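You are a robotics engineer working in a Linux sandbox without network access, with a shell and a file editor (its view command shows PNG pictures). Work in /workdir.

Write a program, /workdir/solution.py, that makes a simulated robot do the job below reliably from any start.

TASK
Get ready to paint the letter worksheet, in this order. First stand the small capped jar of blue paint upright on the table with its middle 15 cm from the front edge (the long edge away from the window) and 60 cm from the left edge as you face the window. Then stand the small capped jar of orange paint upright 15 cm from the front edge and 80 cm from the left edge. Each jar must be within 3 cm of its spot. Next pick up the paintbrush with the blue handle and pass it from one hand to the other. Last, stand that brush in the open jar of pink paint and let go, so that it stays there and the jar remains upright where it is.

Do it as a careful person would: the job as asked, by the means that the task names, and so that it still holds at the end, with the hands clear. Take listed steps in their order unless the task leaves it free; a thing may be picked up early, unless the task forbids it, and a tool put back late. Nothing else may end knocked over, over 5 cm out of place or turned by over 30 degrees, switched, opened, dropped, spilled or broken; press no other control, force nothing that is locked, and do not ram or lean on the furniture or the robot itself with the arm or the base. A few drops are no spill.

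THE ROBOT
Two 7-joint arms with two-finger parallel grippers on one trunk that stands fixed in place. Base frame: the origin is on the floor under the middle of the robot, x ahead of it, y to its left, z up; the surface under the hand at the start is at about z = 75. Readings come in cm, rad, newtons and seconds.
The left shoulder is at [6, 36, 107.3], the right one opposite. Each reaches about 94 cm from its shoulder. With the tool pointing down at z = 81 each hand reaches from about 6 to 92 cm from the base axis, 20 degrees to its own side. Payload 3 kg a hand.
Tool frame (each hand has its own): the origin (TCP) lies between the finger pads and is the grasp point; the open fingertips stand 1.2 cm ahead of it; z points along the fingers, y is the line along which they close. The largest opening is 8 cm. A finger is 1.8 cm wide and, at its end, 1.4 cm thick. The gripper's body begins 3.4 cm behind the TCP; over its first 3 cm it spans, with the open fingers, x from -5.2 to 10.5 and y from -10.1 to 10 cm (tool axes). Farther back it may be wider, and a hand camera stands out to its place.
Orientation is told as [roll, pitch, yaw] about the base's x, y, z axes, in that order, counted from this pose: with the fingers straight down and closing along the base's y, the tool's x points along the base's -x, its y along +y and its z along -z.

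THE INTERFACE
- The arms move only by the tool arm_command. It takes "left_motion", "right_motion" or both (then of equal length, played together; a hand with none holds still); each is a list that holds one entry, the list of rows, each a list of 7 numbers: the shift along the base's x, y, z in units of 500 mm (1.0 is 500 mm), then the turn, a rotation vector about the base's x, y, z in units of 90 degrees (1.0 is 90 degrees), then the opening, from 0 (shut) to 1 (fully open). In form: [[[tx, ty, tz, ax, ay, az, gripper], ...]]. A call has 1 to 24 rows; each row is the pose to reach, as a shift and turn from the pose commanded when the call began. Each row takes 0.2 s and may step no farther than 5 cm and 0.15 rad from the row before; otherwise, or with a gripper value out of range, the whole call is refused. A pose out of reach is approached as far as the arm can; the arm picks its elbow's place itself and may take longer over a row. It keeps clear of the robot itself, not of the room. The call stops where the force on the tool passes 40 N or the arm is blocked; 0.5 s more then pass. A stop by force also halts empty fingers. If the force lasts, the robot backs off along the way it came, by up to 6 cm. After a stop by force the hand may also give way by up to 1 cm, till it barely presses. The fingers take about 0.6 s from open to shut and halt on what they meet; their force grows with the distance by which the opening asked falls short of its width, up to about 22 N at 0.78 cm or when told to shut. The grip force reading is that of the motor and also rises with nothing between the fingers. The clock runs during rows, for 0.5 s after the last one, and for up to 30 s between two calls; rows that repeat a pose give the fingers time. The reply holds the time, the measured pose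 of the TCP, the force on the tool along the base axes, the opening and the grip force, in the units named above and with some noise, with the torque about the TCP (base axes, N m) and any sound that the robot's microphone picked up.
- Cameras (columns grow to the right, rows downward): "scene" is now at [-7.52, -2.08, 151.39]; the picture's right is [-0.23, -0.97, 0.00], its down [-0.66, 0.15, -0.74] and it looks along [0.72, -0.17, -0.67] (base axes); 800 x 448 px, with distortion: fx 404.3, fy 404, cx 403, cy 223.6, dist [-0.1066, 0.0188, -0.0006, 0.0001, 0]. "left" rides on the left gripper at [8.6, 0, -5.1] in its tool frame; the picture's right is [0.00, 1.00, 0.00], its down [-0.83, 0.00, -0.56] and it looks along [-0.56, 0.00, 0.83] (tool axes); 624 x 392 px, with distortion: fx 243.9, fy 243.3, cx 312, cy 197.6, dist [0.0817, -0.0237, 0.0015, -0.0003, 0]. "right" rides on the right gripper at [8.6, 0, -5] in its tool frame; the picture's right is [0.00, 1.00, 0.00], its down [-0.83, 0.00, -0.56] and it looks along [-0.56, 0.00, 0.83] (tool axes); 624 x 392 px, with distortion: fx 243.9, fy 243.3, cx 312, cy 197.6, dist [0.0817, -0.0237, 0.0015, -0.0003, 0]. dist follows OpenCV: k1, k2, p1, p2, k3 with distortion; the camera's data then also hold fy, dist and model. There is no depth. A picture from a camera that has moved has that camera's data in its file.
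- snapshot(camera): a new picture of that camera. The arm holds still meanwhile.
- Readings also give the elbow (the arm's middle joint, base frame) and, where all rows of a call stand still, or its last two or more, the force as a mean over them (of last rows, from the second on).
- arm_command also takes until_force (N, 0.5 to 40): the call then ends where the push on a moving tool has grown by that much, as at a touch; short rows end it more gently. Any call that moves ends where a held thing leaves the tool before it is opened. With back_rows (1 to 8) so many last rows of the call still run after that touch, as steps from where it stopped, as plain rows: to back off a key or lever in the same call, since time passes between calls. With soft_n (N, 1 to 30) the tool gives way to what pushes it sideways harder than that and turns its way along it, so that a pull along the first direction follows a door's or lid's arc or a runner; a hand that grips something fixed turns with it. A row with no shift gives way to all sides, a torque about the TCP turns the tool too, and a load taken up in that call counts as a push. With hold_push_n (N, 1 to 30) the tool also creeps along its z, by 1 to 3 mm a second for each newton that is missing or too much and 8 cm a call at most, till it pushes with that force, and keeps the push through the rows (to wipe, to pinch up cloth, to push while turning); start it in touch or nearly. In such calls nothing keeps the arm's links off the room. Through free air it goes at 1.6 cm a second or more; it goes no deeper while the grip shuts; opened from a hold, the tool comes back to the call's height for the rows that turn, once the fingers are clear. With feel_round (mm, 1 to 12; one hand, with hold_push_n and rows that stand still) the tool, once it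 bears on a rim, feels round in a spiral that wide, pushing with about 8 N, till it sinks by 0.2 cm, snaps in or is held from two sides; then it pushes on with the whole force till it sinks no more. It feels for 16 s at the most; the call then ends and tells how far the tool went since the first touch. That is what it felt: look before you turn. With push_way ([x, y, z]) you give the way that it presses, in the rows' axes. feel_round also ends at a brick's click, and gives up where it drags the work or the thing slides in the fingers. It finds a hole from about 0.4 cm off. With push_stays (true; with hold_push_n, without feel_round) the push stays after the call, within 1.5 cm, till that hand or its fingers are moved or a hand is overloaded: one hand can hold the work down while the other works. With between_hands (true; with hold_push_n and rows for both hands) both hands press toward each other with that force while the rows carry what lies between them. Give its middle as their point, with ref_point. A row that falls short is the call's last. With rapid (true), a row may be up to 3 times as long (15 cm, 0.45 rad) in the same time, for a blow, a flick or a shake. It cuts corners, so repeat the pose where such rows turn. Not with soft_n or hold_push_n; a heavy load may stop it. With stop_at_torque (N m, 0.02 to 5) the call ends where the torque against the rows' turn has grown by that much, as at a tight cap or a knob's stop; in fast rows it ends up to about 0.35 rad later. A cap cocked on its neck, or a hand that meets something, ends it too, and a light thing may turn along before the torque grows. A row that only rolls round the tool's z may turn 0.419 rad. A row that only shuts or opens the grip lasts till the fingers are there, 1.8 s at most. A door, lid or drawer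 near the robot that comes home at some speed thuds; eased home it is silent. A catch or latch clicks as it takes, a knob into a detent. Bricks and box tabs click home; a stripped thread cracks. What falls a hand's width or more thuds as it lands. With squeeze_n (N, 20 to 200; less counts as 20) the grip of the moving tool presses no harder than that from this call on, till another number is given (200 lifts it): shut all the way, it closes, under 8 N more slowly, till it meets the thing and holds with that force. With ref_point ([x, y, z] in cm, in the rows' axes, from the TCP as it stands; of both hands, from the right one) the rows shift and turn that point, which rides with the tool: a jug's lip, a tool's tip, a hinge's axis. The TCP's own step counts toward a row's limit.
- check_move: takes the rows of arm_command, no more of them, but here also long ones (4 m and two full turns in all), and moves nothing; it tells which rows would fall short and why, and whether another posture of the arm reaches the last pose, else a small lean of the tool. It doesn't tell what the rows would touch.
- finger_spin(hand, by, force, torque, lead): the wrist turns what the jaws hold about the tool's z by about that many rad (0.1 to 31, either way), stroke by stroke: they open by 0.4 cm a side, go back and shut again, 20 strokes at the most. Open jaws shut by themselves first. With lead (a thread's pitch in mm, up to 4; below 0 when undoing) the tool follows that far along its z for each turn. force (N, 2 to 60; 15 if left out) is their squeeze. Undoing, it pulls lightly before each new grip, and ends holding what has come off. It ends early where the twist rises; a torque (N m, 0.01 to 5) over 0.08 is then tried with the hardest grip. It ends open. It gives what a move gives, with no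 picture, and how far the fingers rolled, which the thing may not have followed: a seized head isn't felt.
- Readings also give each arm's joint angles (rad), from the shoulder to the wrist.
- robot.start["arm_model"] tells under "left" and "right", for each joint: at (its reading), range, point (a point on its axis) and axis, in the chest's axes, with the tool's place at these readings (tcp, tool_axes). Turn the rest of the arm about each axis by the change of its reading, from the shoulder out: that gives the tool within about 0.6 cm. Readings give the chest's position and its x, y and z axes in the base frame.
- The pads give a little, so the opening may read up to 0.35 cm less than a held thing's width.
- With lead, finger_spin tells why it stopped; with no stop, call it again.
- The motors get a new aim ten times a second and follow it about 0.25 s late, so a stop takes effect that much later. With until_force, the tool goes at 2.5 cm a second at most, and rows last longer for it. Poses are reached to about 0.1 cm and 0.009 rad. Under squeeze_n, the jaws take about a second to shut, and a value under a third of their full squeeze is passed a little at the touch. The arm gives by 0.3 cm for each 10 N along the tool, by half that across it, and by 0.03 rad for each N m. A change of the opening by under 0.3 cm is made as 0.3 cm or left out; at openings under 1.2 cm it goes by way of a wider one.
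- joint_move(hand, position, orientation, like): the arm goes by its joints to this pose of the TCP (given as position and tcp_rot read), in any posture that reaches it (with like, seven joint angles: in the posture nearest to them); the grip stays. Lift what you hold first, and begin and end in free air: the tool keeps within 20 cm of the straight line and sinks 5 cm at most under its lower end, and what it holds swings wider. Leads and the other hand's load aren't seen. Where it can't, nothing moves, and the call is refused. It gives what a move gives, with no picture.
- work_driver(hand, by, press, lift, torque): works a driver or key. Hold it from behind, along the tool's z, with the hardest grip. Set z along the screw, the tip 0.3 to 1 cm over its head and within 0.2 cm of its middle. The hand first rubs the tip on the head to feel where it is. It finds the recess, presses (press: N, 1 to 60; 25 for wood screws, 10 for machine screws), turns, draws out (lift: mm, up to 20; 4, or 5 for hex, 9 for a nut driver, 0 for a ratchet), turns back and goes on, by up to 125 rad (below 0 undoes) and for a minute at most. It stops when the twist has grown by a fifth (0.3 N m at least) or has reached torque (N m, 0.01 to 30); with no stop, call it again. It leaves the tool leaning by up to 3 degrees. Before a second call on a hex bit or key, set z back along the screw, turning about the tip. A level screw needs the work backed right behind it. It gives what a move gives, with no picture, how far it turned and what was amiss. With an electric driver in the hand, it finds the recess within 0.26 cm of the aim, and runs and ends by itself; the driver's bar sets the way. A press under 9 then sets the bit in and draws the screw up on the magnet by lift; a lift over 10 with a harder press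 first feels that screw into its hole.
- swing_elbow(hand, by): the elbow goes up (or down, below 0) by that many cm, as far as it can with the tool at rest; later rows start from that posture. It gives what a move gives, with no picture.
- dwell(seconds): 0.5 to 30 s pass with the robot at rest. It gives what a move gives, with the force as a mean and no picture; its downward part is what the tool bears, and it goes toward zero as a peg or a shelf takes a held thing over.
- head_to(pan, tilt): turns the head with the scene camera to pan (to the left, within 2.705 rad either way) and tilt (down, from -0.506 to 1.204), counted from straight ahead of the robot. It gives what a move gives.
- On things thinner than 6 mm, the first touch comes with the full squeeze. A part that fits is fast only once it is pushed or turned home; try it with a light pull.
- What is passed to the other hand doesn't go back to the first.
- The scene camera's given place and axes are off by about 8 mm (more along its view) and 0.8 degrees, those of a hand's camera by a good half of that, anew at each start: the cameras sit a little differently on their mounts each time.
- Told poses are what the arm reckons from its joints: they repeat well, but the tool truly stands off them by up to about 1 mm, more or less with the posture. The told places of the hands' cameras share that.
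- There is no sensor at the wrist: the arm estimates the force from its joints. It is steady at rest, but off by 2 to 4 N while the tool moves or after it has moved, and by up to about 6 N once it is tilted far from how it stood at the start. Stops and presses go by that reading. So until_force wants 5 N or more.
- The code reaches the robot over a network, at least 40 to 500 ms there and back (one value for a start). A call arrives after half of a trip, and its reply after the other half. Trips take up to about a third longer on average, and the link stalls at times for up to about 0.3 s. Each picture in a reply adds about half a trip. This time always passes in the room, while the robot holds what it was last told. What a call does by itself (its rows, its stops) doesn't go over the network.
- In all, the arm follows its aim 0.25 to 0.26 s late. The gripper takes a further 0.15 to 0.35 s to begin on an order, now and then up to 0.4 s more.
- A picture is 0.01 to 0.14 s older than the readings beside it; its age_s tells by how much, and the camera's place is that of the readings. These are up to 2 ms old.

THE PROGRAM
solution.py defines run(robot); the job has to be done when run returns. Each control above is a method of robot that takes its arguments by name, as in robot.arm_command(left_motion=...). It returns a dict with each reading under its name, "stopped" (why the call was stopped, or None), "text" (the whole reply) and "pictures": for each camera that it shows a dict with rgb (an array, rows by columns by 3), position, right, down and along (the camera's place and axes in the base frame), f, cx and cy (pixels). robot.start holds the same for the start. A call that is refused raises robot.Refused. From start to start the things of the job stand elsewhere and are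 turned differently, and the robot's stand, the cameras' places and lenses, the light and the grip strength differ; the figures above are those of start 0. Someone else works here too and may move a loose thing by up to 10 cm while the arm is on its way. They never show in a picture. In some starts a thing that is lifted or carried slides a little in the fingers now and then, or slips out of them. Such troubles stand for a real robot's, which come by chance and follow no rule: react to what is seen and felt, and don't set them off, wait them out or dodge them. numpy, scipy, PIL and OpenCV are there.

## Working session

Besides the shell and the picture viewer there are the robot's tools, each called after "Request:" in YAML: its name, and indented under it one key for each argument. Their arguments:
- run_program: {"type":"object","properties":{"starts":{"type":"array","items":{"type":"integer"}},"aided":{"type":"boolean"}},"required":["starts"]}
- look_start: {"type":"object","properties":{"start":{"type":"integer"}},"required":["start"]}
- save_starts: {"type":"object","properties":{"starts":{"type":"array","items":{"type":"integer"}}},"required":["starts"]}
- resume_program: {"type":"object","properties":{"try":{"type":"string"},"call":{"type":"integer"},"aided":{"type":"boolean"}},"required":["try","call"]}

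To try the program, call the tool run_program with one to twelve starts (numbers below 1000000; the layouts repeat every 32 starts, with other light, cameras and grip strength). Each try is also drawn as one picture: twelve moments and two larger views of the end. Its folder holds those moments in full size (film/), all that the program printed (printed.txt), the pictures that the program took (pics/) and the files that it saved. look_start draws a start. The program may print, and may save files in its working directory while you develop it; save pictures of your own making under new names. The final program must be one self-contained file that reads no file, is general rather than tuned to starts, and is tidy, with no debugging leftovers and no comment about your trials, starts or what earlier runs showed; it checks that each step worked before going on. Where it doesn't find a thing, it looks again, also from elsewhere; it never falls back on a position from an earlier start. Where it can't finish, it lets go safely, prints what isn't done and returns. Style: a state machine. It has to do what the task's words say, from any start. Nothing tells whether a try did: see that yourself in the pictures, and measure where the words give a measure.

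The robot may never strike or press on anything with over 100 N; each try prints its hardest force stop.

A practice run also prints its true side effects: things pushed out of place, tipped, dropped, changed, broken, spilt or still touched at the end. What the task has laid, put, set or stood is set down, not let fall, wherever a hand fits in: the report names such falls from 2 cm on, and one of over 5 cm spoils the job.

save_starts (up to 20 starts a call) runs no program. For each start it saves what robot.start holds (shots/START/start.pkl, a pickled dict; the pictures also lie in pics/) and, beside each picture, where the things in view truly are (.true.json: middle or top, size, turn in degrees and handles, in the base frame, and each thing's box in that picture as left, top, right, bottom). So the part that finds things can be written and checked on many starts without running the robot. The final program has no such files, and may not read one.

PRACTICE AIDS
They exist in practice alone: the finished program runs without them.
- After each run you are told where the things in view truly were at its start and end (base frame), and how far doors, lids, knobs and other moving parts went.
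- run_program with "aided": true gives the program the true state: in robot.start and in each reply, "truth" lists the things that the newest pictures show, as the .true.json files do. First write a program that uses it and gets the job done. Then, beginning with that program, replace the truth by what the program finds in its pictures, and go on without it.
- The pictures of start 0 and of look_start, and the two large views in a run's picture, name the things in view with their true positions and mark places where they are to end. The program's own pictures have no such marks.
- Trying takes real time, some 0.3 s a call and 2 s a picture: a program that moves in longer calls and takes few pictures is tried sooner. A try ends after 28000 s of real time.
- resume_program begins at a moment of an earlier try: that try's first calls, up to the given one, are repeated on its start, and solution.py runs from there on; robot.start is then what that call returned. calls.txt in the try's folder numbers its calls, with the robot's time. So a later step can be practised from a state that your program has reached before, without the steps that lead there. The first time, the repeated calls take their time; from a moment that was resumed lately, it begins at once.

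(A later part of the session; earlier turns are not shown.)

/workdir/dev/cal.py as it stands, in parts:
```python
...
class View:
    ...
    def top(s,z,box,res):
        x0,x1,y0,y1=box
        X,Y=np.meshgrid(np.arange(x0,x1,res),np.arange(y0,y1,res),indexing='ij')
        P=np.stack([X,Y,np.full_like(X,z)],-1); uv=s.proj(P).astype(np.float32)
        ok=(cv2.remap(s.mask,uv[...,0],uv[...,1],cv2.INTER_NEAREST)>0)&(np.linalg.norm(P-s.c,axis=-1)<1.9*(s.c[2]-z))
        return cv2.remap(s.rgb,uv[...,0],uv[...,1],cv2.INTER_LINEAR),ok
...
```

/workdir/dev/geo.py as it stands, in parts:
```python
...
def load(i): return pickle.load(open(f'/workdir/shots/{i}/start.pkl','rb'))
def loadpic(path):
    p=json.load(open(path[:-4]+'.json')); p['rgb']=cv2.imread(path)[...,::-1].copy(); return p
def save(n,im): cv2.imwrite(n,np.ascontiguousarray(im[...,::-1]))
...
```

View /tmp/z.png

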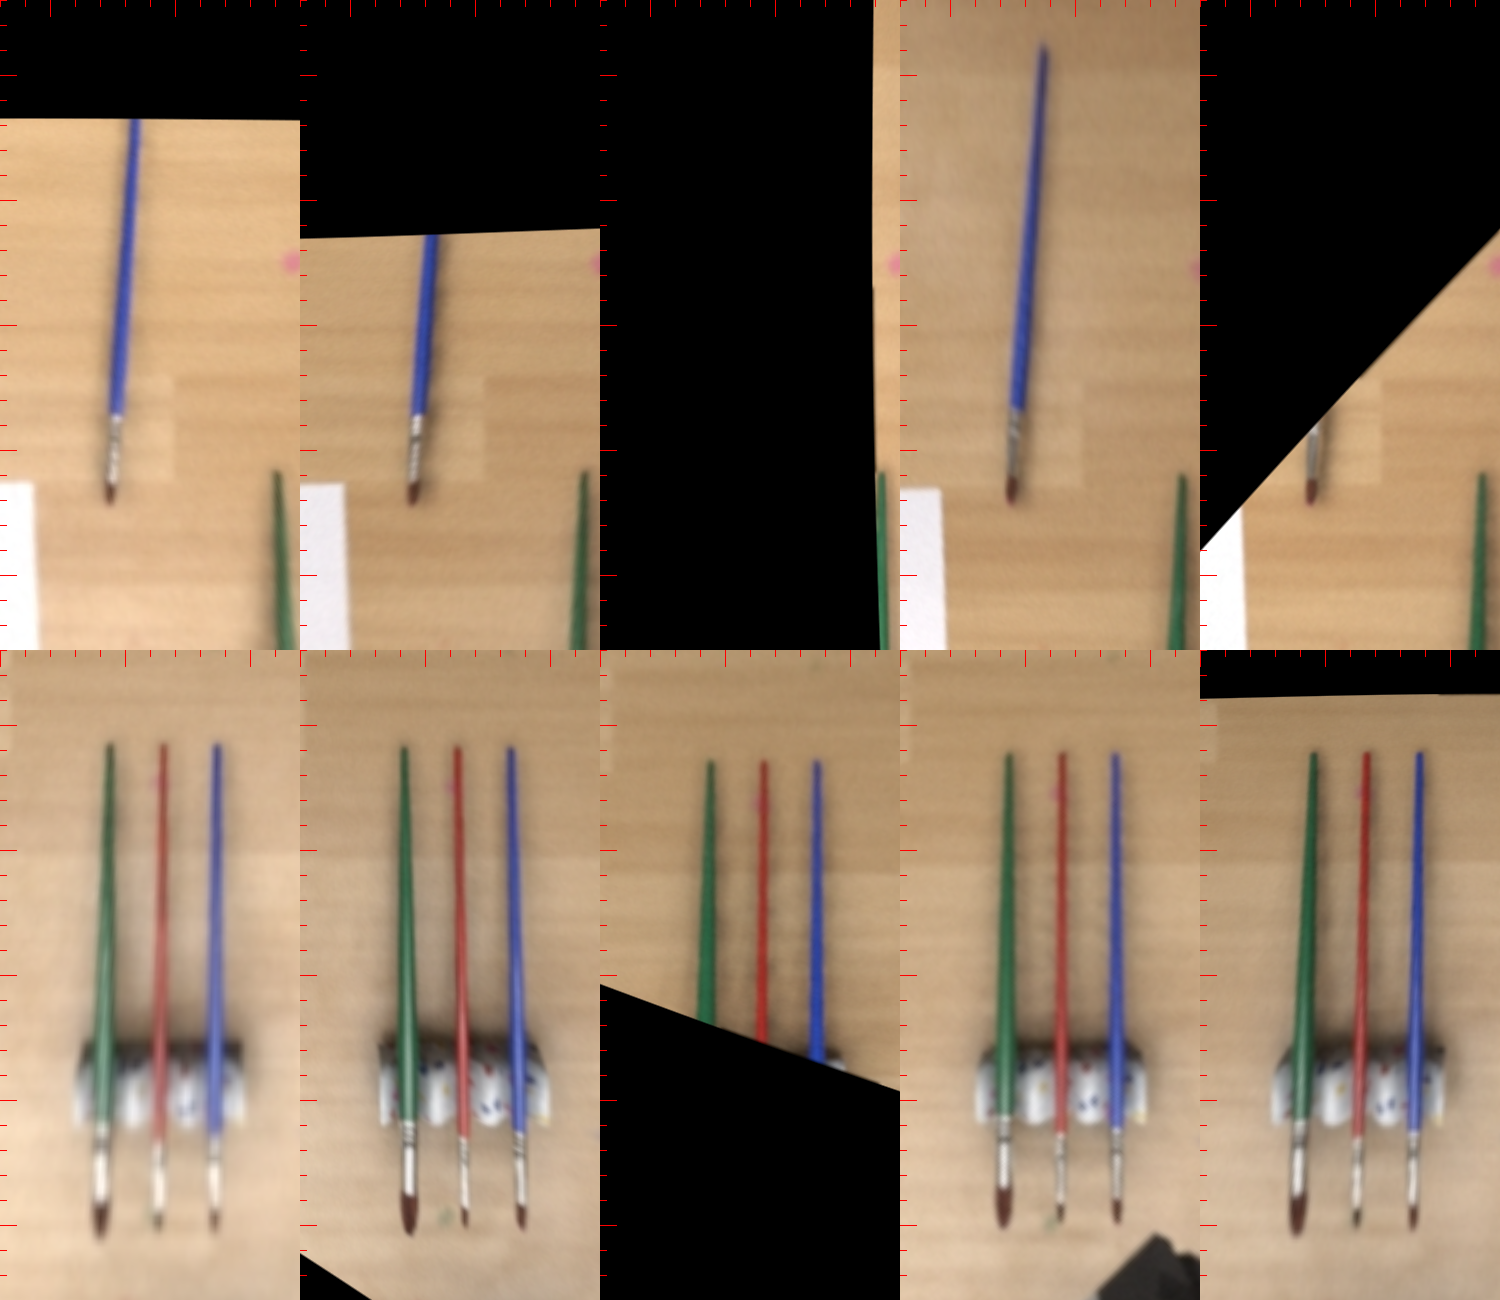

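```bash
cd /workdir/dev; cat > m3.py <<'E'
from cal import *
from geo import load
WOOD=np.array([190,155,110.])
def norm(rgb):
    p=rgb[::4,::4].reshape(-1,3).astype(np.float32); r,g,b=p.T
    k=(r>80)&(r<250)&(r>1.15*b)&(g>1.05*b)&(r>g)&(r<1.6*g)
    m=np.median(p[k],0)
    return np.clip(rgb*(WOOD/m),0,255).astype(np.uint8),m
ims=[]
for i in range(32):
    d=load(i)
    for h in ('left','right'):
        v=View(d['pictures'][h],h); v.rgb,m=norm(v.rgb)
        if h=='left': print(i,m,end=' ')
        else: print(m)
        ims.append(v.top(79,(55,87,2,30),0.16)[0][::-1,::-1])
save('/tmp/z.png',np.vstack([np.hstack(ims[j:j+10]) for j in range(0,60,10)]))
E
python3 m3.py
```

```text
0 [185. 156. 116.] [166. 137. 102.]
1 [175. 151. 113.] [172. 141. 103.]
2 [177. 145. 114.] [160. 138. 108.]
3 [171. 142. 108.] [194. 169. 132.]
4 [161. 135. 105.] [186. 156. 118.]
5 [178. 155. 117.] [164. 137. 101.]
6 [159. 143. 116.] [197. 157. 116.]
7 [167. 146. 115.] [140. 123.  97.]
8 [139. 114.  87.] [144. 120.  88.]
9 [181. 150. 112.] [156. 125.  90.]
10 [151. 127.  94.] [171. 143. 108.]
11 [178. 152. 118.] [130. 115.  90.]
12 [184. 156. 120.] [160. 140. 110.]
13 [174. 144. 109.] [165. 140. 107.]
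14 [150. 127.  98.] [169. 144. 106.]
15 [179. 154. 116.] [183. 151. 113.]
16 [172. 144. 112.] [179. 149. 114.]
17 [175. 151. 118.] [184. 159. 128.]
18 [160. 129.  94.] [149. 124.  93.]
19 [166. 136. 106.] [149. 120.  90.]
20 [154. 134. 104.] [171. 144. 108.]
21 [153. 130. 101.] [167. 144. 115.]
22 [189. 157. 121.] [149. 124.  94.]
23 [173. 149. 118.] [199. 169. 134.]
24 [167. 141. 103.] [161. 133.  96.]
25 [175. 150. 114.] [164. 136. 104.]
26 [160. 142. 120.] [169. 144. 117.]
27 [189. 155. 116.] [167. 135. 100.]
28 [184. 155. 116.] [184. 148. 110.]
29 [176. 152. 119.] [180. 161. 128.]
30 [166. 138. 106.] [148. 128. 101.]
31 [171. 148. 114.] [174. 147. 111.]
```

View /tmp/z.png

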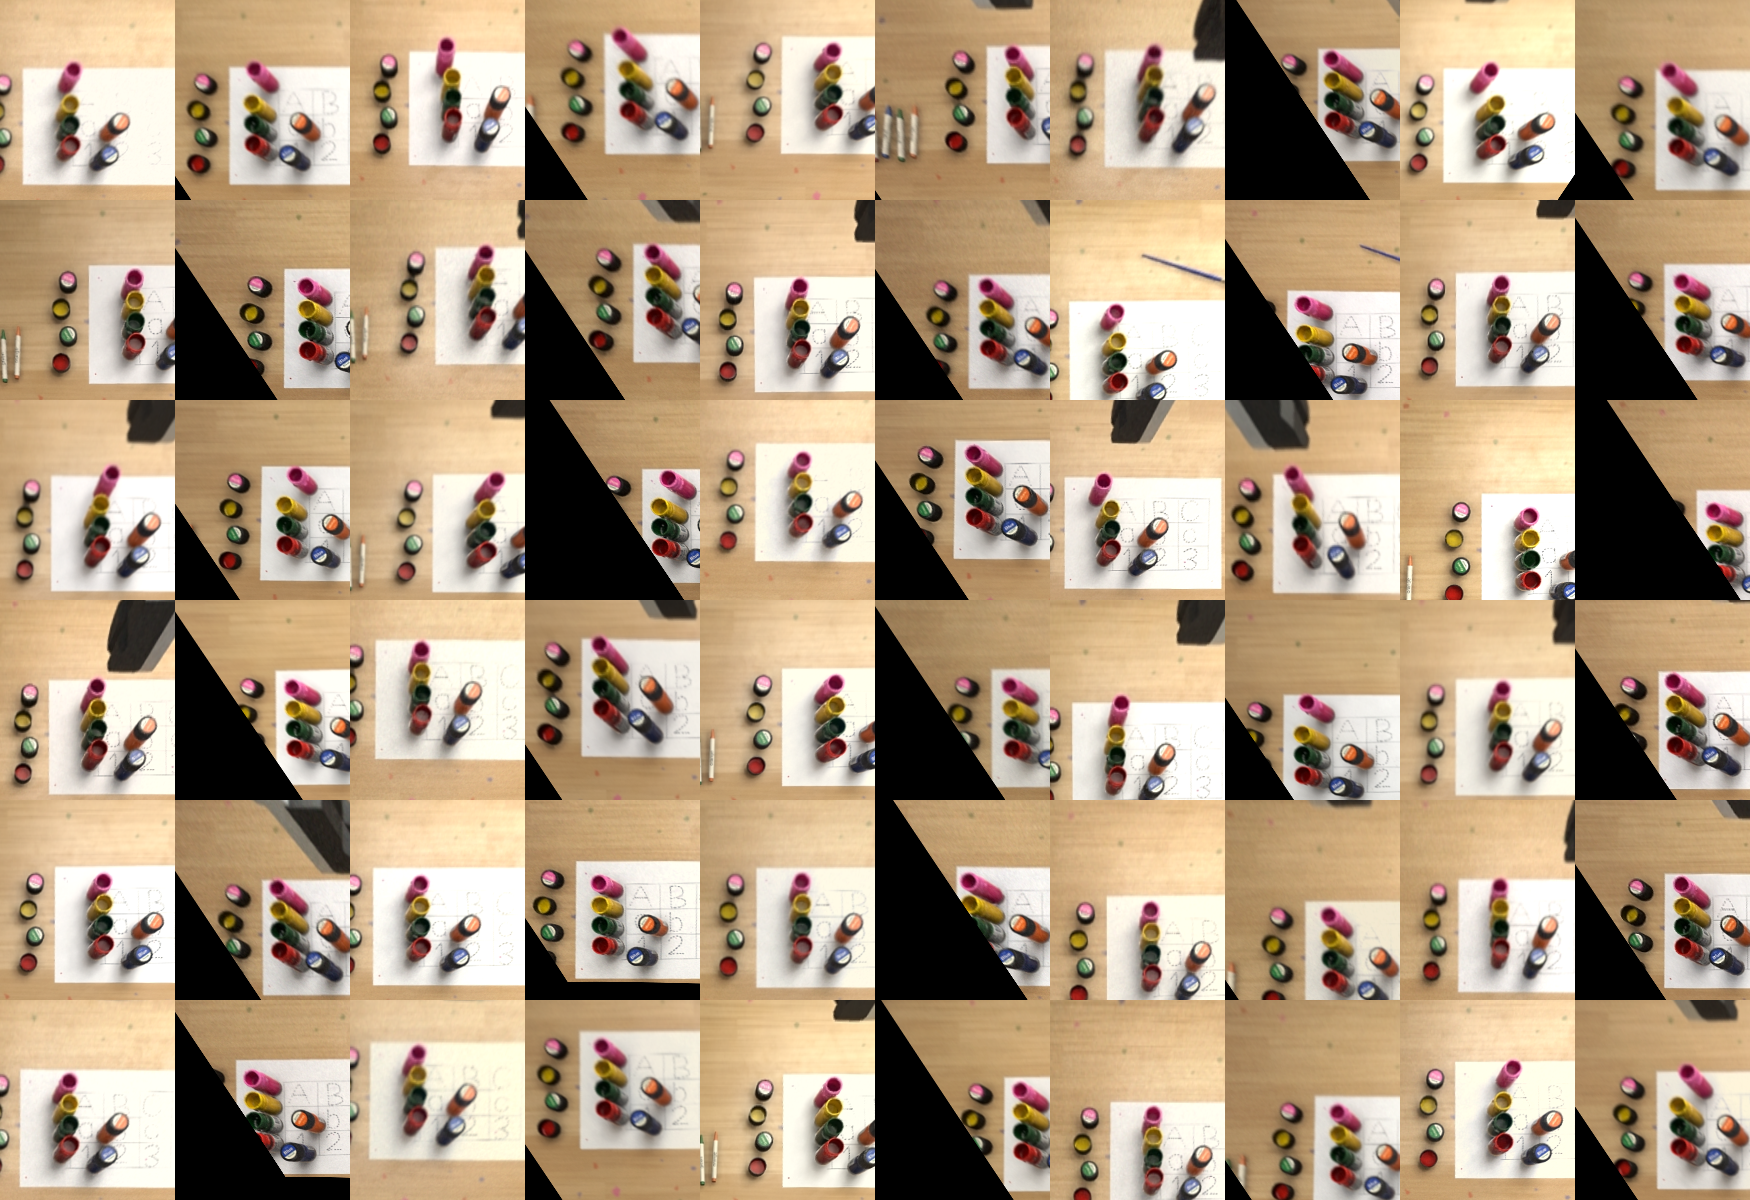

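```bash
cd /workdir/dev; cat > p1_head.py <<'E'
"""Get ready to paint: set out the blue and the orange jar, pass the blue brush from the right
hand to the left, and stand it in the open jar of pink paint.

Lengths are in cm and angles in rad, in the robot's base frame. The file has four parts:
pictures, finders, hands, and the job's state machine.
"""
import itertools
from collections import namedtuple

import cv2
import numpy as np
from scipy.optimize import least_squares
from scipy.spatial.transform import Rotation

# The job: each jar's spot as (from the front edge, from the left edge).
SPOTS = {"blue": (15.0, 60.0), "orange": (15.0, 80.0)}
SPOT_TOLERANCE = 1.8

# The things.
TABLE_HEIGHT = 75.0
JAR_HEIGHT, JAR_RADIUS = 4.03, 1.5
MOUTH_HEIGHT, MOUTH_RADIUS = 3.62, 1.02
HANDLE_LENGTH, HEAD_LENGTH, BRUSH_RADIUS = 14.7, 3.75, 0.3
BRUSH_LENGTH = HANDLE_LENGTH + HEAD_LENGTH
WOOD = np.array([170.0, 143.0, 109.0])

# The robot.
FINGER_REACH, FINGER_WIDTH, FINGER_THICKNESS, FULL_GAP = 1.2, 1.8, 1.4, 8.0
CAMERA_OFFSET, CAMERA_LEAN = np.array([8.6, 0.0, -5.05]), 0.597
SHOULDER = {"left": np.array([6.0, 36.0, 107.3]), "right": np.array([6.0, -36.0, 107.3])}
SIDE = {"left": 1.0, "right": -1.0}
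TOOL_DOWN = np.diag([-1.0, 1.0, -1.0])
X, Y, UP = np.eye(3)


def unit(v):
    return np.asarray(v, float) / np.linalg.norm(v)


def heading(angle):
    return np.array([np.cos(angle), np.sin(angle), 0.0])


def angle_of(v):
    return float(np.arctan2(v[1], v[0]))


def level(point, z):
    return np.array([point[0], point[1], z], float)


def apart(a, b):
    """Distance of two points as seen from above."""
    return float(np.hypot(a[0] - b[0], a[1] - b[1]))


def corners(*spans):
    return np.array(list(itertools.product(*spans)), float)


E
cat > p2_pics.py <<'E'
# ------------------------------------------------------------------------------------ pictures

class Plane:
    """A raster on a plane in space; rows run along `down` and columns along `across`."""

    def __init__(self, middle, size, step, down=X, across=Y):
        self.step, self.axes = step, np.array([down, across], float)
        self.shape = (int(size[0] / step) | 1, int(size[1] / step) | 1)
        self.origin = np.asarray(middle, float) - (np.array(self.shape) // 2) @ self.axes * step

    def point(self, cell):
        return self.origin + np.asarray(cell, float) @ self.axes * self.step

    def cell(self, point):
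        return (np.asarray(point, float) - self.origin) @ self.axes.T / self.step

    def points(self):
        return self.point(np.moveaxis(np.indices(self.shape), 0, -1))


class View:
    """A colour-balanced picture with its camera, corrected for how that sits on its mount."""

    def __init__(self, camera, picture):
        self.camera = camera
        self.rgb = self.balanced(np.asarray(picture["rgb"], np.float32))
        u, _, vt = np.linalg.svd(np.array([picture[k] for k in ("right", "down", "along")], float))
        self.told_axes, self.told_place = u @ vt, np.array(picture["position"], float)
        self.focus = np.array([picture["f"], picture.get("fy", picture["f"])], float)
        self.centre = np.array([picture["cx"], picture["cy"]], float)
        self.distortion = np.array(picture.get("dist", np.zeros(5)), float)
        self.clear = np.ones(self.rgb.shape[:2], np.uint8)
        self.clear[:4] = self.clear[-2:] = self.clear[:, :2] = self.clear[:, -2:] = 0
        self.correct(np.zeros(6))

    @staticmethod
    def balanced(rgb):
        sample = rgb[::4, ::4].reshape(-1, 3)
        r, g, b = sample.T
        wood = (r > 80) & (r < 250) & (r > 1.15 * b) & (g > 1.05 * b) & (r > g) & (r < 1.5 * g)
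        if wood.mean() < 0.03:
            return rgb
        return (rgb * (WOOD / np.median(sample[wood], axis=0))).astype(np.float32)

    def correct(self, error):
        """Apply a mount error: a shift and a rotation vector, both in the camera's axes."""
        self.place = self.told_place + error[:3] @ self.told_axes
        self.axes = Rotation.from_rotvec(error[3:]).as_matrix().T @ self.told_axes

    def project(self, points):
        local = (np.asarray(points, float) - self.place) @ self.axes.T
        depth = np.maximum(local[..., 2], 1e-6)
        x, y = np.clip(local[..., 0] / depth, -9, 9), np.clip(local[..., 1] / depth, -9, 9)
        k1, k2, p1, p2, k3 = self.distortion
        r2 = np.minimum(x * x + y * y, 2.6)
        radial = 1 + r2 * (k1 + r2 * (k2 + r2 * k3))
        pixels = np.stack([x * radial + 2 * p1 * x * y + p2 * (r2 + 2 * x * x),
                           y * radial + 2 * p2 * x * y + p1 * (r2 + 2 * y * y)], axis=-1)
        pixels[local[..., 2] <= 0] = -9
        return pixels * self.focus + self.centre

    def hide(self, points, margin):
        """Mark the pixels that a convex body covers as blind."""
        if ((points - self.place) @ self.axes[2]).min() > 0.5:
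            outline = cv2.convexHull(self.project(points).astype(np.int32))
            cv2.fillPoly(self.clear, [outline], 0)
            cv2.polylines(self.clear, [outline], True, 0, 2 * margin)

    def sample(self, points, image=None):
        """Colours (or the values of `image`) at a grid of points, and which of them are in sight."""
        pixels = self.project(points).astype(np.float32)
        seen = cv2.remap(self.clear, pixels, None, cv2.INTER_NEAREST) > 0
        return cv2.remap(self.rgb if image is None else image, pixels, None, cv2.INTER_LINEAR), seen

    def steep(self, points, slant):
        """Which points are looked down on with at most this ratio of distance to height."""
        offset = self.place - points
        return np.linalg.norm(offset, axis=-1) < slant * offset[..., 2]


def shared_marks(views, plane, reach):
    """Marks on the table that two views both show: (view, view, ray, ray), in camera axes."""
    half, rim = 9, 9 + reach
    points, maps, marks = plane.points(), [], []
    for view in views:
        rgb, seen = view.sample(points)
        lab = cv2.cvtColor(np.clip(rgb / 255, 0, 1), cv2.COLOR_RGB2Lab) * np.float32([2.5, 1.5, 1.5])
        detail = cv2.GaussianBlur(lab, (0, 0), 1.2) - cv2.GaussianBlur(lab, (0, 0), 4)
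        usable = (seen & view.steep(points, 1.9)).astype(np.uint8)
        usable = cv2.erode(usable, np.ones((2 * half + 5,) * 2, np.uint8))
        usable[:rim] = usable[-rim:] = usable[:, :rim] = usable[:, -rim:] = 0
        maps.append((detail, usable))
    for i, j in itertools.combinations(range(len(views)), 2):
        (first, usable), (second, also_usable) = maps[i], maps[j]
        spots = cv2.goodFeaturesToTrack(np.clip(first[..., 0] - 0.5 * first[..., 2], -12, 12), 120,
                                        0.03, 12, mask=usable & also_usable, blockSize=9)
        for c, r in [] if spots is None else spots[:, 0].astype(int):
            likeness = cv2.matchTemplate(second[r - rim:r + rim + 1, c - rim:c + rim + 1],
                                         first[r - half:r + half + 1, c - half:c + half + 1],
                                         cv2.TM_CCOEFF_NORMED)
            _, best, _, (dc, dr) = cv2.minMaxLoc(likeness)
            if best < 0.8 or not (0 < dc < 2 * reach and 0 < dr < 2 * reach):
                continue
            w = likeness[dr - 1:dr + 2, dc - 1:dc + 2].astype(float)
            slope = np.array([w[2, 1] - w[0, 1], w[1, 2] - w[1, 0]]) / 2
            twist = (w[0, 2] + w[2, 0] - w[0, 0] - w[2, 2]) / 4
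            bend = np.array([[2 * w[1, 1] - w[0, 1] - w[2, 1], twist],
                             [twist, 2 * w[1, 1] - w[1, 0] - w[1, 2]]])
            if np.linalg.eigvalsh(bend)[0] > 0.02:
                twin = np.linalg.solve(bend, slope) + [r + dr - reach, c + dc - reach]
                marks.append((i, j, *views[i].axes @ (plane.point((r, c)) - views[i].place),
                              *views[j].axes @ (plane.point(twin) - views[j].place)))
    return np.array(marks).reshape(-1, 8)


def calibrate(views, middle):
    """Fit the hand cameras' mount errors and the table's height, so that all views agree on where
    the marks on the table are. Returns (errors by hand, height), or None if they don't agree."""
    spread = np.r_[np.tile([0.5, 0.5, 0.7, 0.01, 0.01, 0.01], 2), 0.3]
    fit = np.zeros(13)

    def mismatch(x):
        for view in views:
            view.correct(x[:6] if view.camera == "left" else x[6:12])
        places, axes = np.array([v.place for v in views]), np.array([v.axes for v in views])
        hits = []
        for index, rays in ((marks[:, 0].astype(int), marks[:, 2:5]),
                            (marks[:, 1].astype(int), marks[:, 5:8])):
            rays = np.einsum("ni,nij->nj", rays, axes[index])
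            length = (TABLE_HEIGHT + x[12] - places[index, 2]) / rays[:, 2]
            hits.append(places[index, :2] + rays[:, :2] * length[:, None])
        return hits[0] - hits[1]

    mismatch_scales = {15: (1.0, 0.6, 0.4, 0.3, 0.2, 0.2), 4: (0.2, 0.1, 0.06, 0.06)}
    for reach, scales in mismatch_scales.items():
        marks = shared_marks(views, Plane(level(middle, TABLE_HEIGHT + fit[12]), (72, 100), 0.15), reach)
        if len(marks) < 100:
            return None
        for scale in scales:
            weight = 1 / (1 + (mismatch(fit) ** 2).sum(axis=1, keepdims=True) / scale ** 2)
            fit = least_squares(lambda x: np.r_[(mismatch(x) * weight).ravel() / 0.15, x / spread],
                                fit, x_scale=spread).x
        misses = np.linalg.norm(mismatch(fit), axis=1)
    if np.median(misses) > 0.15:
        return None
    return {"left": fit[:6], "right": fit[6:12]}, TABLE_HEIGHT + fit[12]


E
cat > p3_find.py <<'E'
# ------------------------------------------------------------------------------------- finders

Brush = namedtuple("Brush", "tip way")      # the bristles' tip, and the way from there to the handle's end
Edge = namedtuple("Edge", "normal offset")  # normal . point - offset is the distance from a table's edge


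def ring_mean(image, step, inner, outer, sector=None):
    """Mean of an image over a ring round each cell, or over one eighth of that ring."""
    n = int(outer / step) + 2
    rows, columns = np.mgrid[-n:n + 1, -n:n + 1] * step
    radius = np.hypot(rows, columns)
    kernel = np.clip((outer - radius) / step + 0.5, 0, 1) * np.clip((radius - inner) / step + 0.5, 0, 1)
    if sector is not None:
        kernel *= np.cos(np.arctan2(rows, columns) - sector * np.pi / 4) > 0.92
    return cv2.filter2D(image.astype(np.float32), -1, (kernel / kernel.sum()).astype(np.float32),
                        borderType=cv2.BORDER_CONSTANT)


def peak(plane, score, allowed):
    """The point of the highest allowed score, finer than the raster, or None."""
    if not allowed.any():
        return None
    r, c = np.unravel_index(np.where(allowed, score, -np.inf).argmax(), score.shape)
    window = np.s_[max(r - 3, 0):r + 4, max(c - 3, 0):c + 4]
    weight = np.maximum(score[window] - 0.8 * score[window].max(), 0) + 1e-9
    return plane.point([(weight * index[window]).sum() / weight.sum() for index in np.indices(score.shape)])


def paint(rgb, colour):
    """Which pixels have this paint's colour."""
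    r, g, b = np.moveaxis(rgb, -1, 0)
    if colour == "blue":
        return b - np.maximum(r, g) > 14
    if colour == "orange":
        return (r - g > 42) & (g - b > 0.2 * (r - g)) & (g - b < 0.85 * (r - g))
    return (r - g > 35) & (b - g > 0.2 * (r - g)) & (r > b)


def find_cap(view, colour, middle, size):
    """Middle of the top of a standing capped jar, at the height of `middle`: a black ring round a
    label that is part cream, part the paint's colour."""
    plane = Plane(middle, size, 0.1)
    points = plane.points()
    rgb, seen = view.sample(points)
    value, low = rgb.max(axis=-1), rgb.min(axis=-1)
    tinted = ring_mean(paint(rgb, colour) & (value > 90), plane.step, -1, 1.15)
    cream = ring_mean((low > 115) & (low > 0.72 * value), plane.step, -1, 1.15)
    allowed = (tinted > 0.3) & (cream > 0.15) & view.steep(points, 2.0)
    allowed &= ring_mean(seen, plane.step, -1, 1.5) > 0.99
    if not allowed.any():
        return None
    value = np.minimum(value, 170)
    steps = np.array([ring_mean(value, plane.step, 0.85, 1.15, k) - ring_mean(value, plane.step, 1.28, 1.48, k)
                      for k in range(8)])
    score = steps.mean(axis=0)
    return peak(plane, score, allowed & (score > 28) & (np.sort(steps, axis=0)[1] > 10))


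def find_mouth(view, middle, size):
    """Middle of the pink jar's mouth, at the height of `middle`: a light pink rim round darker pink."""
    plane = Plane(middle, size, 0.08)
    points = plane.points()
    rgb, seen = view.sample(points)
    allowed = (ring_mean(paint(rgb, "pink"), plane.step, -1, 1.2) > 0.8) & view.steep(points, 2.0)
    allowed &= ring_mean(seen, plane.step, -1, 1.4) > 0.99
    if not allowed.any():
        return None
    light = np.minimum(rgb.mean(axis=-1), 165)
    steps = np.array([ring_mean(light, plane.step, 1.04, 1.26, k) - ring_mean(light, plane.step, 0.66, 0.92, k)
                      for k in range(8)])
    score = steps.mean(axis=0)
    return peak(plane, score, allowed & (score > 22) & (np.sort(steps, axis=0)[1] > 10))


def blueness(rgb):
    return rgb[..., 2] - np.maximum(rgb[..., 0], rgb[..., 1])


def longest_blue_line(view, plane):
    """Middle and direction, on the plane, of the longest straight run of thin blue pixels."""
    rgb, seen = view.sample(plane.points())
    blue = cv2.GaussianBlur(blueness(rgb), (0, 0), 0.1 / plane.step)
    disc = cv2.getStructuringElement(cv2.MORPH_ELLIPSE, (int(1.5 / plane.step) | 1,) * 2)
    ridge = cv2.morphologyEx(blue, cv2.MORPH_TOPHAT, disc)
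    cells = np.argwhere(seen & (blue > 10) & (ridge > 22)) * plane.step
    if len(cells) < 20:
        return None
    cells = cells[::len(cells) // 1500 + 1]
    most, best = 0, None
    for a, b in cells[np.random.default_rng(0).integers(len(cells), size=(600, 2))]:
        if 2.0 < np.linalg.norm(b - a) < HANDLE_LENGTH + 1:
            way = unit(b - a)
            along, aside = (cells - (a + b) / 2) @ way, (cells - a) @ [-way[1], way[0]]
            members = (abs(aside) < 0.35) & (abs(along) < 0.7 * HANDLE_LENGTH)
            length = 0.25 * len(np.unique(np.floor(along[members] / 0.25)))
            if length > most:
                most, best = length, cells[members]
    if most < 5.0:
        return None
    way = np.linalg.svd(best - best.mean(axis=0), full_matrices=False)[2][0]
    return plane.point(best.mean(axis=0) / plane.step), way @ plane.axes


def trace_handle(view, plane):
    """The blue handle as it shows on a plane: its two ends, whether each is in sight, and how much
    it looks as if the brush's head were at the second end rather than the first."""
    line = longest_blue_line(view, plane)
    if line is None:
        return None
    (middle, way), normal = line, np.cross(*plane.axes)
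    for _ in range(3):
        strip = Plane(middle, (44, 2.0), 0.05, way, np.cross(normal, way))
        rgb, seen = view.sample(strip.points())
        mid = strip.shape[1] // 2
        seen = seen[:, mid - 8:mid + 9].all(axis=1)
        blue = cv2.GaussianBlur(blueness(rgb), (0, 0), 1.5)
        ground = np.linspace(blue[:, :5].mean(axis=1), blue[:, -5:].mean(axis=1), strip.shape[1]).T
        above = np.maximum(blue - ground, 0)
        core = blue[:, mid - 4:mid + 5].max(axis=1)
        contrast = above[:, mid - 4:mid + 5].max(axis=1)
        sure = seen & (core > 10) & (contrast > 20)
        if sure.sum() * strip.step < 3.0:
            return None
        typical = np.median(core[sure])
        first, last = best_run(np.where(seen, np.where(core > 0.3 * typical, 1.0, -1.0), -0.05))
        rows = np.flatnonzero(sure[first:last + 1]) + first
        if len(rows) * strip.step < 3.0:
            return None
        weight = np.maximum(above[rows] - 0.5 * contrast[rows, None], 0)
        centres = weight @ np.arange(strip.shape[1]) / weight.sum(axis=1)
        fit = np.polyfit(rows, centres, 1)
        for _ in range(3):
            fit = np.polyfit(rows, centres, 1, w=1 / (1 + (centres - np.polyval(fit, rows)) ** 2))
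        ends = [strip.point((r, np.polyval(fit, r))) for r in (first, last)]
        middle, way = (ends[0] + ends[1]) / 2, unit(ends[1] - ends[0])
    in_sight = [first > 10 and seen[first - 10:first].all(), last < len(seen) - 11 and seen[last:last + 11].all()]
    taper = np.polyfit(rows * strip.step, np.log(above[rows].sum(axis=1)), 1)[0] / 0.04
    grey = cv2.GaussianBlur(rgb, (0, 0), 1.5)
    stands_out = np.linalg.norm(grey[:, mid - 1:mid + 2].mean(axis=1) - (grey[:, 2] + grey[:, -3]) / 2, axis=1)
    beyond = [stands_out[max(first - 70, 0):max(first - 16, 1)].mean(), stands_out[min(last + 16, len(seen) - 1):last + 71].mean()]
    return ends, in_sight, np.clip(taper, -1, 1) + np.clip((beyond[1] - beyond[0]) / 50, -1, 1) * all(in_sight)


def best_run(gain):
    """First and last index of the stretch with the greatest sum."""
    total = np.r_[0.0, np.cumsum(gain)]
    last = int((total - np.minimum.accumulate(total)).argmax())
    return int(total[:last + 1].argmin()), last - 1


def find_brush(view, plane, way_hint=None, slack=0.07):
    """The blue brush, taken to lie in the plane. Without a hint of the way from its tip to its
    handle's end, all of the handle has to be in sight."""
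    traced = trace_handle(view, plane)
    if traced is None:
        return None
    ends, in_sight, head_last = traced
    if head_last > 0 if way_hint is None else (ends[1] - ends[0]) @ way_hint < 0:
        ends, in_sight = ends[::-1], in_sight[::-1]
    way, share = unit(ends[1] - ends[0]), np.linalg.norm(ends[1] - ends[0]) / HANDLE_LENGTH
    if share > 1 + slack or (all(in_sight) and share < 1 - 2 * slack):
        return None
    if way_hint is None and (not all(in_sight) or abs(head_last) < 0.4):
        return None
    if in_sight[0]:
        return Brush(ends[0] - HEAD_LENGTH * way, way)
    return Brush(ends[1] - BRUSH_LENGTH * way, way) if in_sight[1] else None


def wood_like(rgb):
    r, g, b = np.moveaxis(rgb, -1, 0) + 1
    return (r > 95) & (r > 1.04 * g) & (r < 1.36 * g) & (g > 1.1 * b) & (g < 1.62 * b)


def find_edge(views, height, outward, start, sweep):
    """The table's edge that is met by going `outward` from `start`, sought over `sweep` to both sides."""
    along = np.cross(UP, outward)
    plane = Plane(level(start, height) + 20 * outward, (40, 2 * sweep), 0.1, outward, along)
    grid, found = plane.points(), []
    for view in views:
        rgb, seen = view.sample(grid)
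        seen &= view.steep(grid, 2.2)
        rgb = cv2.blur(rgb, (7, 3))
        warmth = rgb[..., 0] + (rgb[..., 0] - rgb[..., 2])
        drop = np.zeros_like(warmth)
        drop[3:-3] = warmth[:-6] - warmth[6:]
        for c in range(5, plane.shape[1] - 5, 5):
            wood = wood_like(rgb[:, c]) & (rgb[:, c, 0] > 110)
            for r in np.flatnonzero(drop[:, c] > 35):
                if (25 <= r < plane.shape[0] - 15 and drop[r, c] == drop[r - 5:r + 6, c].max()
                        and seen[r - 25:r + 15, c].all() and wood[r - 25:r - 4].mean() > 0.8
                        and warmth[r + 4:r + 15, c].max() < 0.85 * np.median(warmth[r - 25:r - 4, c])
                        and rgb[r + 4:r + 15, c].mean() < rgb[r - 25:r - 4, c].mean()):
                    found.append((r, c))
    if len(found) < 40:
        return None
    found = np.array(found, float)
    tries = [(slope, offset) for slope in np.arange(-0.2, 0.201, 0.01)
             for offset in [np.argmax(np.convolve(np.bincount(
                 np.maximum(found[:, 0] - slope * found[:, 1] + 200, 0).astype(int)), np.ones(5), "same")) - 200]]
    members = max((abs(found[:, 0] - np.polyval(line, found[:, 1])) < 3 for line in tries), key=np.sum)
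    if members.sum() < 40 or np.ptp(found[members, 1]) * plane.step < 20:
        return None
    line = np.polyfit(found[members, 1], found[members, 0], 1)
    a, b = (plane.point((np.polyval(line, c), c)) for c in (0, plane.shape[1]))
    normal = np.cross(UP, unit(b - a))
    return Edge(normal, normal @ a)


E
cat > devlib.py <<'E'
import sys,glob,json,pickle,types,time,numpy as np,cv2
from geo import loadpic,save,load
def build(parts=('p1_head','p2_pics','p3_find')):
    m=types.ModuleType('S'); exec(compile(''.join(open(f'/workdir/dev/{p}.py').read() for p in parts),'S','exec'),m.__dict__); return m
S=build()
def u8(a): return np.clip(a,0,255).astype(np.uint8)
def mkview(name,p,gap=8,margin=20):
    v=S.View(name,p)
    if name!='scene':
        c,s=np.cos(S.CAMERA_LEAN),np.sin(S.CAMERA_LEAN)
        M=np.array([[0,1,0],[-c,0,-s],[-s,0,c]]); T=(M.T@v.told_axes).T; p0=v.told_place-T@S.CAMERA_OFFSET
        v.T,v.p0=T,p0
        for sg in (1,-1):
            pts=np.r_[S.corners((-.9,.9),(gap/2,gap/2+1.4),(1.2,)),S.corners((-1.05,1.05),(gap/2,gap/2+2.7),(-4.,))]*[1,sg,1]
            v.hide(p0+pts@T.T,margin)
    return v
def views(d):
    out=[]
    for f in sorted(glob.glob(d+'/pics/*.png')):
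        if 'scene' in f: continue
        v=mkview('left' if 'left' in f else 'right',loadpic(f)); v.f=f; out.append(v)
    return out
E
cat > t1.py <<'E'
from devlib import *
np.set_printoptions(precision=2,suppress=True,linewidth=200)
C=pickle.load(open('cal005.pkl','rb'))
for d in C:
    V=views(d); print(d)
    if len(sys.argv)>1: t=time.time(); print(S.calibrate(V,(60,0)),time.time()-t)
    for v in V: v.correct(C[d][:6] if v.camera=='left' else C[d][6:12])
    t=time.time()
    print(S.find_edge(V,75,-S.X,(48,10),45),S.find_edge(V,75,S.Y,(55,58),25),time.time()-t)
    for v in V:
        t=time.time()
        b=S.find_brush(v,S.Plane((60,0,75.3),(70,100),.1))
        print(v.f[-13:],S.find_cap(v,'blue',(60,0,79.03),(70,100)),S.find_cap(v,'orange',(60,0,79.03),(70,100)),S.find_mouth(v,(60,0,78.62),(70,100)),b and (b.tip[:2],round(S.angle_of(b.way),3)),round(time.time()-t,1))
E
python3 t1.py 1
```

```text
/workdir/runs/005_start0
({'left': array([ 0.11, -0.28, -0.05, -0.  , -0.  , -0.  ]), 'right': array([-0.04, -0.16, -0.29,  0.  ,  0.01,  0.  ])}, np.float64(75.00983096653474)) 9.120627164840698
Edge(normal=array([ 1., -0.,  0.]), offset=np.float64(29.41232419540434)) Edge(normal=array([ 0., -1.,  0.]), offset=np.float64(-81.65112053258508)) 0.8943929672241211
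/000_left.png [61.95 12.54 79.03] [67.15 10.76 79.03] [75.96 18.04 78.62] None 2.3
000_right.png [61.85 12.08 79.03] [67.13 10.33 79.03] [75.93 17.99 78.62] (array([ 75.41, -11.35]), -3.14) 2.2
002_right.png None None None (array([ 75.91, -10.06]), -3.067) 1.5
/005_left.png None None None None 0.6
/007_left.png [61.77 12.38 79.03] None [75.91 18.04 78.62] None 2.0
/010_left.png [61.86 12.44 79.03] [67.07 10.65 79.03] [72.79 18.39 78.62] None 2.1
/012_left.png [62.05 12.25 79.03] [67.25 10.48 79.03] None (array([ 74.82, -12.91]), 3.055) 1.4
/015_left.png [61.92 12.36 79.03] [67.14 10.58 79.03] None None 1.5
/017_left.png [61.9  12.31 79.03] [67.09 10.56 79.03] [75.85 18.01 78.62] None 2.1
021_right.png [61.81 12.13 79.03] [67.1  10.38 79.03] None None 1.5
024_right.png None None None (array([ 75.62, -10.95]), -3.119) 1.5
026_right.png [62.08 12.05 79.03] [67.26 10.3  79.03] None None 1.6
029_right.png None [67.17 10.33 79.03] None (array([ 75.28, -11.31]), -3.138) 1.8
031_right.png [61.93 12.13 79.03] [67.15 10.34 79.03] None (array([ 75.56, -11.62]), 3.127) 2.5
/workdir/runs/005_start18
({'left': array([-0.36, -0.26, -0.46,  0.  , -0.  ,  0.  ]), 'right': array([ 0.32, -0.32, -0.03, -0.  ,  0.01, -0.  ])}, np.float64(75.01195273902482)) 10.074501276016235
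Edge(normal=array([ 1., -0.,  0.]), offset=np.float64(24.09558805749655)) Edge(normal=array([-0., -1.,  0.]), offset=np.float64(-81.92113038034397)) 0.6838276386260986
/000_left.png [56.77 12.54 79.03] [61.98 10.74 79.03] [70.48 17.76 78.62] None 2.1
000_right.png [56.82 12.23 79.03] [62.05 10.46 79.03] [70.42 17.76 78.62] None 2.3
002_right.png None None None (array([ 36.97, -10.51]), 0.023) 0.7
/005_left.png None None None None 0.8
/007_left.png [56.73 12.51 79.03] [61.93 10.74 79.03] [70.41 17.79 78.62] (array([ 36.95, -10.72]), 0.046) 2.6
/010_left.png [56.84 12.56 79.03] [62.07 10.75 79.03] [70.54 17.85 78.62] (array([ 37.01, -10.72]), 0.043) 2.8
/012_left.png [56.95 12.46 79.03] [62.17 10.67 79.03] None None 1.9
/015_left.png [56.86 12.46 79.03] [62.1  10.66 79.03] [70.55 17.85 78.62] None 2.8
/017_left.png [56.87 12.46 79.03] [62.11 10.67 79.03] [70.47 17.8  78.62] None 2.6
021_right.png [56.75 12.24 79.03] [62.03 10.47 79.03] [70.48 17.73 78.62] None 2.8
024_right.png [56.82 12.18 79.03] None None (array([ 36.87, -10.58]), 0.03) 1.9
026_right.png [56.96 12.17 79.03] [62.17 10.42 79.03] None (array([ 36.78, -10.61]), 0.032) 2.6
029_right.png None None None (array([ 36.84, -10.64]), 0.033) 0.9
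031_right.png None [62.1  10.48 79.03] [70.46 17.73 78.62] None 2.1
/workdir/runs/005_start21
({'left': array([ 0.22, -0.02,  0.23, -0.  , -0.  , -0.  ]), 'right': array([-0.04,  0.09, -0.38, -0.01, -0.  , -0.  ])}, np.float64(75.0359755524721)) 9.749921798706055
Edge(normal=array([ 1., -0.,  0.]), offset=np.float64(29.36925251954613)) Edge(normal=array([ 0., -1.,  0.]), offset=np.float64(-81.832880162767)) 1.084510087966919
/000_left.png [61.95 12.54 79.03] [67.19 10.74 79.03] [74.05 18.62 78.62] None 2.6
000_right.png [62.02 12.24 79.03] [67.26 10.45 79.03] [74.12 18.63 78.62] None 2.6
002_right.png None None None (array([52.54, -3.51]), -1.895) 1.4
/005_left.png None None None None 0.9
/007_left.png [61.89 12.43 79.03] [67.08 10.65 79.03] [74.07 18.64 78.62] None 2.9
/010_left.png [61.94 12.47 79.03] [67.19 10.66 79.03] [74.12 18.65 78.62] None 2.9
/012_left.png [62.04 12.38 79.03] None None (array([52.33, -3.96]), -1.89) 2.1
/015_left.png [62.   12.41 79.03] [67.24 10.63 79.03] None None 2.1
/017_left.png [61.98 12.39 79.03] [67.2  10.62 79.03] [74.06 18.63 78.62] None 2.6
021_right.png [61.89 12.25 79.03] [67.16 10.45 79.03] [74.09 18.63 78.62] (array([52.41, -3.82]), -1.896) 2.9
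024_right.png None None None None 1.4
026_right.png [62.05 12.19 79.03] [67.26 10.43 79.03] None (array([52.3 , -3.81]), -1.885) 2.0
029_right.png None [67.23 10.41 79.03] None (array([52.36, -3.81]), -1.891) 1.5
031_right.png [61.98 12.28 79.03] [67.22 10.46 79.03] [74.03 18.58 78.62] None 2.9
/workdir/runs/005_start28
({'left': array([ 0.34, -0.5 , -0.35, -0.01,  0.  , -0.  ]), 'right': array([ 0.41, -0.23, -0.34, -0.  ,  0.01, -0.01])}, np.float64(74.96082935980488)) 11.797125816345215
Edge(normal=array([ 1.,  0., -0.]), offset=np.float64(23.95603175003103)) Edge(normal=array([-0., -1.,  0.]), offset=np.float64(-76.88141504757262)) 0.8792777061462402
/000_left.png [56.64  7.52 79.03] [61.86  5.72 79.03] [68.77 13.64 78.62] None 2.6
000_right.png [56.67  7.12 79.03] [61.96  5.38 79.03] [68.82 13.59 78.62] None 2.7
002_right.png None [61.99  5.21 79.03] None None 1.4
/005_left.png None None None None 1.3
/007_left.png [56.69  7.48 79.03] [61.89  5.71 79.03] [68.78 13.64 78.62] None 2.7
/010_left.png [56.76  7.66 79.03] [61.99  5.88 79.03] [68.81 13.77 78.62] None 2.8
/012_left.png [56.93  7.41 79.03] [62.15  5.64 79.03] None None 1.9
/015_left.png [56.81  7.5  79.03] [62.04  5.7  79.03] [68.91 13.66 78.62] None 2.7
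/017_left.png [56.76  7.46 79.03] [61.97  5.67 79.03] [68.82 13.67 78.62] None 2.6
021_right.png [56.66  7.2  79.03] [61.93  5.45 79.03] [68.85 13.65 78.62] None 2.7
024_right.png [56.69  7.09 79.03] [61.95  5.33 79.03] None None 2.0
026_right.png [56.96  7.1  79.03] [62.16  5.35 79.03] [68.94 13.47 78.62] (array([ 52.19, -27.65]), 3.066) 2.7
029_right.png None [62.04  5.4  79.03] None None 2.2
031_right.png [56.77  7.19 79.03] [62.    5.4  79.03] [68.83 13.54 78.62] None 2.6
/workdir/runs/005_start8
({'left': array([-0.13,  0.44,  0.23, -0.01, -0.  ,  0.01]), 'right': array([ 0.2 ,  0.13, -0.7 , -0.  ,  0.  , -0.01])}, np.float64(74.95622878988313)) 10.61264967918396
Edge(normal=array([ 1.,  0., -0.]), offset=np.float64(24.04219456610464)) Edge(normal=array([-0., -1.,  0.]), offset=np.float64(-81.91926019152505)) 0.8776087760925293
/000_left.png [56.76 12.58 79.03] [61.98 10.79 79.03] [70.01 18.7  78.62] None 2.5
000_right.png [56.82 12.15 79.03] [62.05 10.35 79.03] [70.11 18.62 78.62] None 2.4
002_right.png None None None None 0.8
/005_left.png None None None None 0.8
/007_left.png [56.67 12.43 79.03] [61.86 10.65 79.03] [69.98 18.68 78.62] None 2.7
/010_left.png [56.75 12.51 79.03] [61.96 10.73 79.03] [70.05 18.73 78.62] (array([76.57, -5.11]), 1.265) 2.7
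/012_left.png [56.94 12.36 79.03] [62.16 10.61 79.03] None None 1.9
/015_left.png [56.83 12.45 79.03] [62.04 10.65 79.03] [70.09 18.71 78.62] None 2.6
/017_left.png [56.84 12.37 79.03] [62.02 10.6  79.03] [70.02 18.66 78.62] (array([76.55, -5.14]), 1.261) 2.4
021_right.png [56.68 12.16 79.03] [61.93 10.36 79.03] [70.01 18.6  78.62] None 2.2
024_right.png [56.76 12.07 79.03] None None (array([76.57, -4.98]), 1.254) 1.8
026_right.png [56.95 12.1  79.03] [62.16 10.34 79.03] None None 2.5
029_right.png None None None None 0.9
031_right.png None [62.04 10.35 79.03] [70.08 18.57 78.62] None 2.1
/workdir/runs/005_start9
({'left': array([-0.05, -0.19, -1.13, -0.  ,  0.01,  0.  ]), 'right': array([-0.1 ,  0.3 , -0.39,  0.01,  0.  , -0.  ])}, np.float64(74.99686298099596)) 10.71823501586914
Edge(normal=array([ 1.,  0., -0.]), offset=np.float64(29.375827420933128)) Edge(normal=array([ 0., -1.,  0.]), offset=np.float64(-76.67702259846232)) 0.9466886520385742
/000_left.png [61.88  7.58 79.03] [67.1   5.79 79.03] [73.96 13.71 78.62] None 2.6
000_right.png [61.95  7.21 79.03] [67.23  5.43 79.03] [74.05 13.69 78.62] (array([ 75.94, -24.46]), -3.094) 2.6
002_right.png None None None (array([ 75.95, -24.4 ]), -3.088) 1.8
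/005_left.png None None None None 1.3
/007_left.png [61.84  7.54 79.03] [67.02  5.77 79.03] [73.95 13.7  78.62] None 2.6
/010_left.png [61.87  7.62 79.03] [67.1   5.83 79.03] [73.96 13.76 78.62] None 2.6
/012_left.png [62.02  7.47 79.03] [67.24  5.69 79.03] None None 1.9
/015_left.png [61.94  7.51 79.03] [67.16  5.73 79.03] None None 1.9
/017_left.png [61.91  7.48 79.03] [67.11  5.72 79.03] [73.94 13.72 78.62] None 2.6
021_right.png [61.84  7.24 79.03] [67.12  5.51 79.03] None (array([ 76.04, -24.47]), -3.099) 1.8
024_right.png [61.85  7.15 79.03] [67.14  5.42 79.03] None None 1.8
026_right.png [62.06  7.17 79.03] [67.27  5.45 79.03] None None 2.5
029_right.png None [67.24  5.45 79.03] None (array([ 75.97, -24.48]), -3.098) 1.8
031_right.png [61.95  7.28 79.03] [67.16  5.49 79.03] [74.03 13.65 78.62] (array([ 76.01, -24.48]), -3.102) 2.4
```

```bash
cd /workdir/dev; sed -i 's/JAR_HEIGHT, JAR_RADIUS = 4.03, 1.5/JAR_HEIGHT, JAR_RADIUS = 3.72, 1.53/; s/MOUTH_HEIGHT, MOUTH_RADIUS = 3.62, 1.02/MOUTH_HEIGHT, MOUTH_RADIUS = 3.58, 1.02/' p1_head.py; cat > t2.py <<'E'
from devlib import *
np.set_printoptions(precision=2,suppress=True,linewidth=200)
C=pickle.load(open('cal005.pkl','rb'))
ims=[]
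for d in C:
    V=views(d); print(d)
    for v in V: v.correct(C[d][:6] if v.camera=='left' else C[d][6:12])
    col=[]
    for v in V:
        pl=S.Plane((60,0,75.3),(70,100),.1)
        tr=S.trace_handle(v,pl)
        if tr:
            e,s,h=tr; L=np.linalg.norm(e[1]-e[0])
            way=S.unit(e[1]-e[0]); st=S.Plane((e[0]+e[1])/2,(2,24),.075,np.cross(S.UP,way),way); rgb,seen=v.sample(st.points()); rgb[~seen]*=.6; im=u8(rgb)
            for p in e: c=st.cell(p); cv2.line(im,(int(c[1]),0),(int(c[1]),6),(255,0,0))
            im=np.vstack([im,np.zeros((14,im.shape[1],3),np.uint8)])
            cv2.putText(im,f'{v.f[-13:-4]} L{L:.1f} {int(s[0])}{int(s[1])} h{h:.1f}',(0,38),0,.4,(255,255,0))
        else: im=np.zeros((41,321,3),np.uint8); cv2.putText(im,f'{v.f[-13:-4]}',(0,38),0,.4,(255,255,0))
        col.append(im)
    ims.append(np.vstack(col))
save('/tmp/z.png',np.hstack(ims))
E
python3 t2.py
```

```text
/workdir/runs/005_start0
/workdir/runs/005_start18
/workdir/runs/005_start21
/workdir/runs/005_start28
/workdir/runs/005_start8
/workdir/runs/005_start9
```

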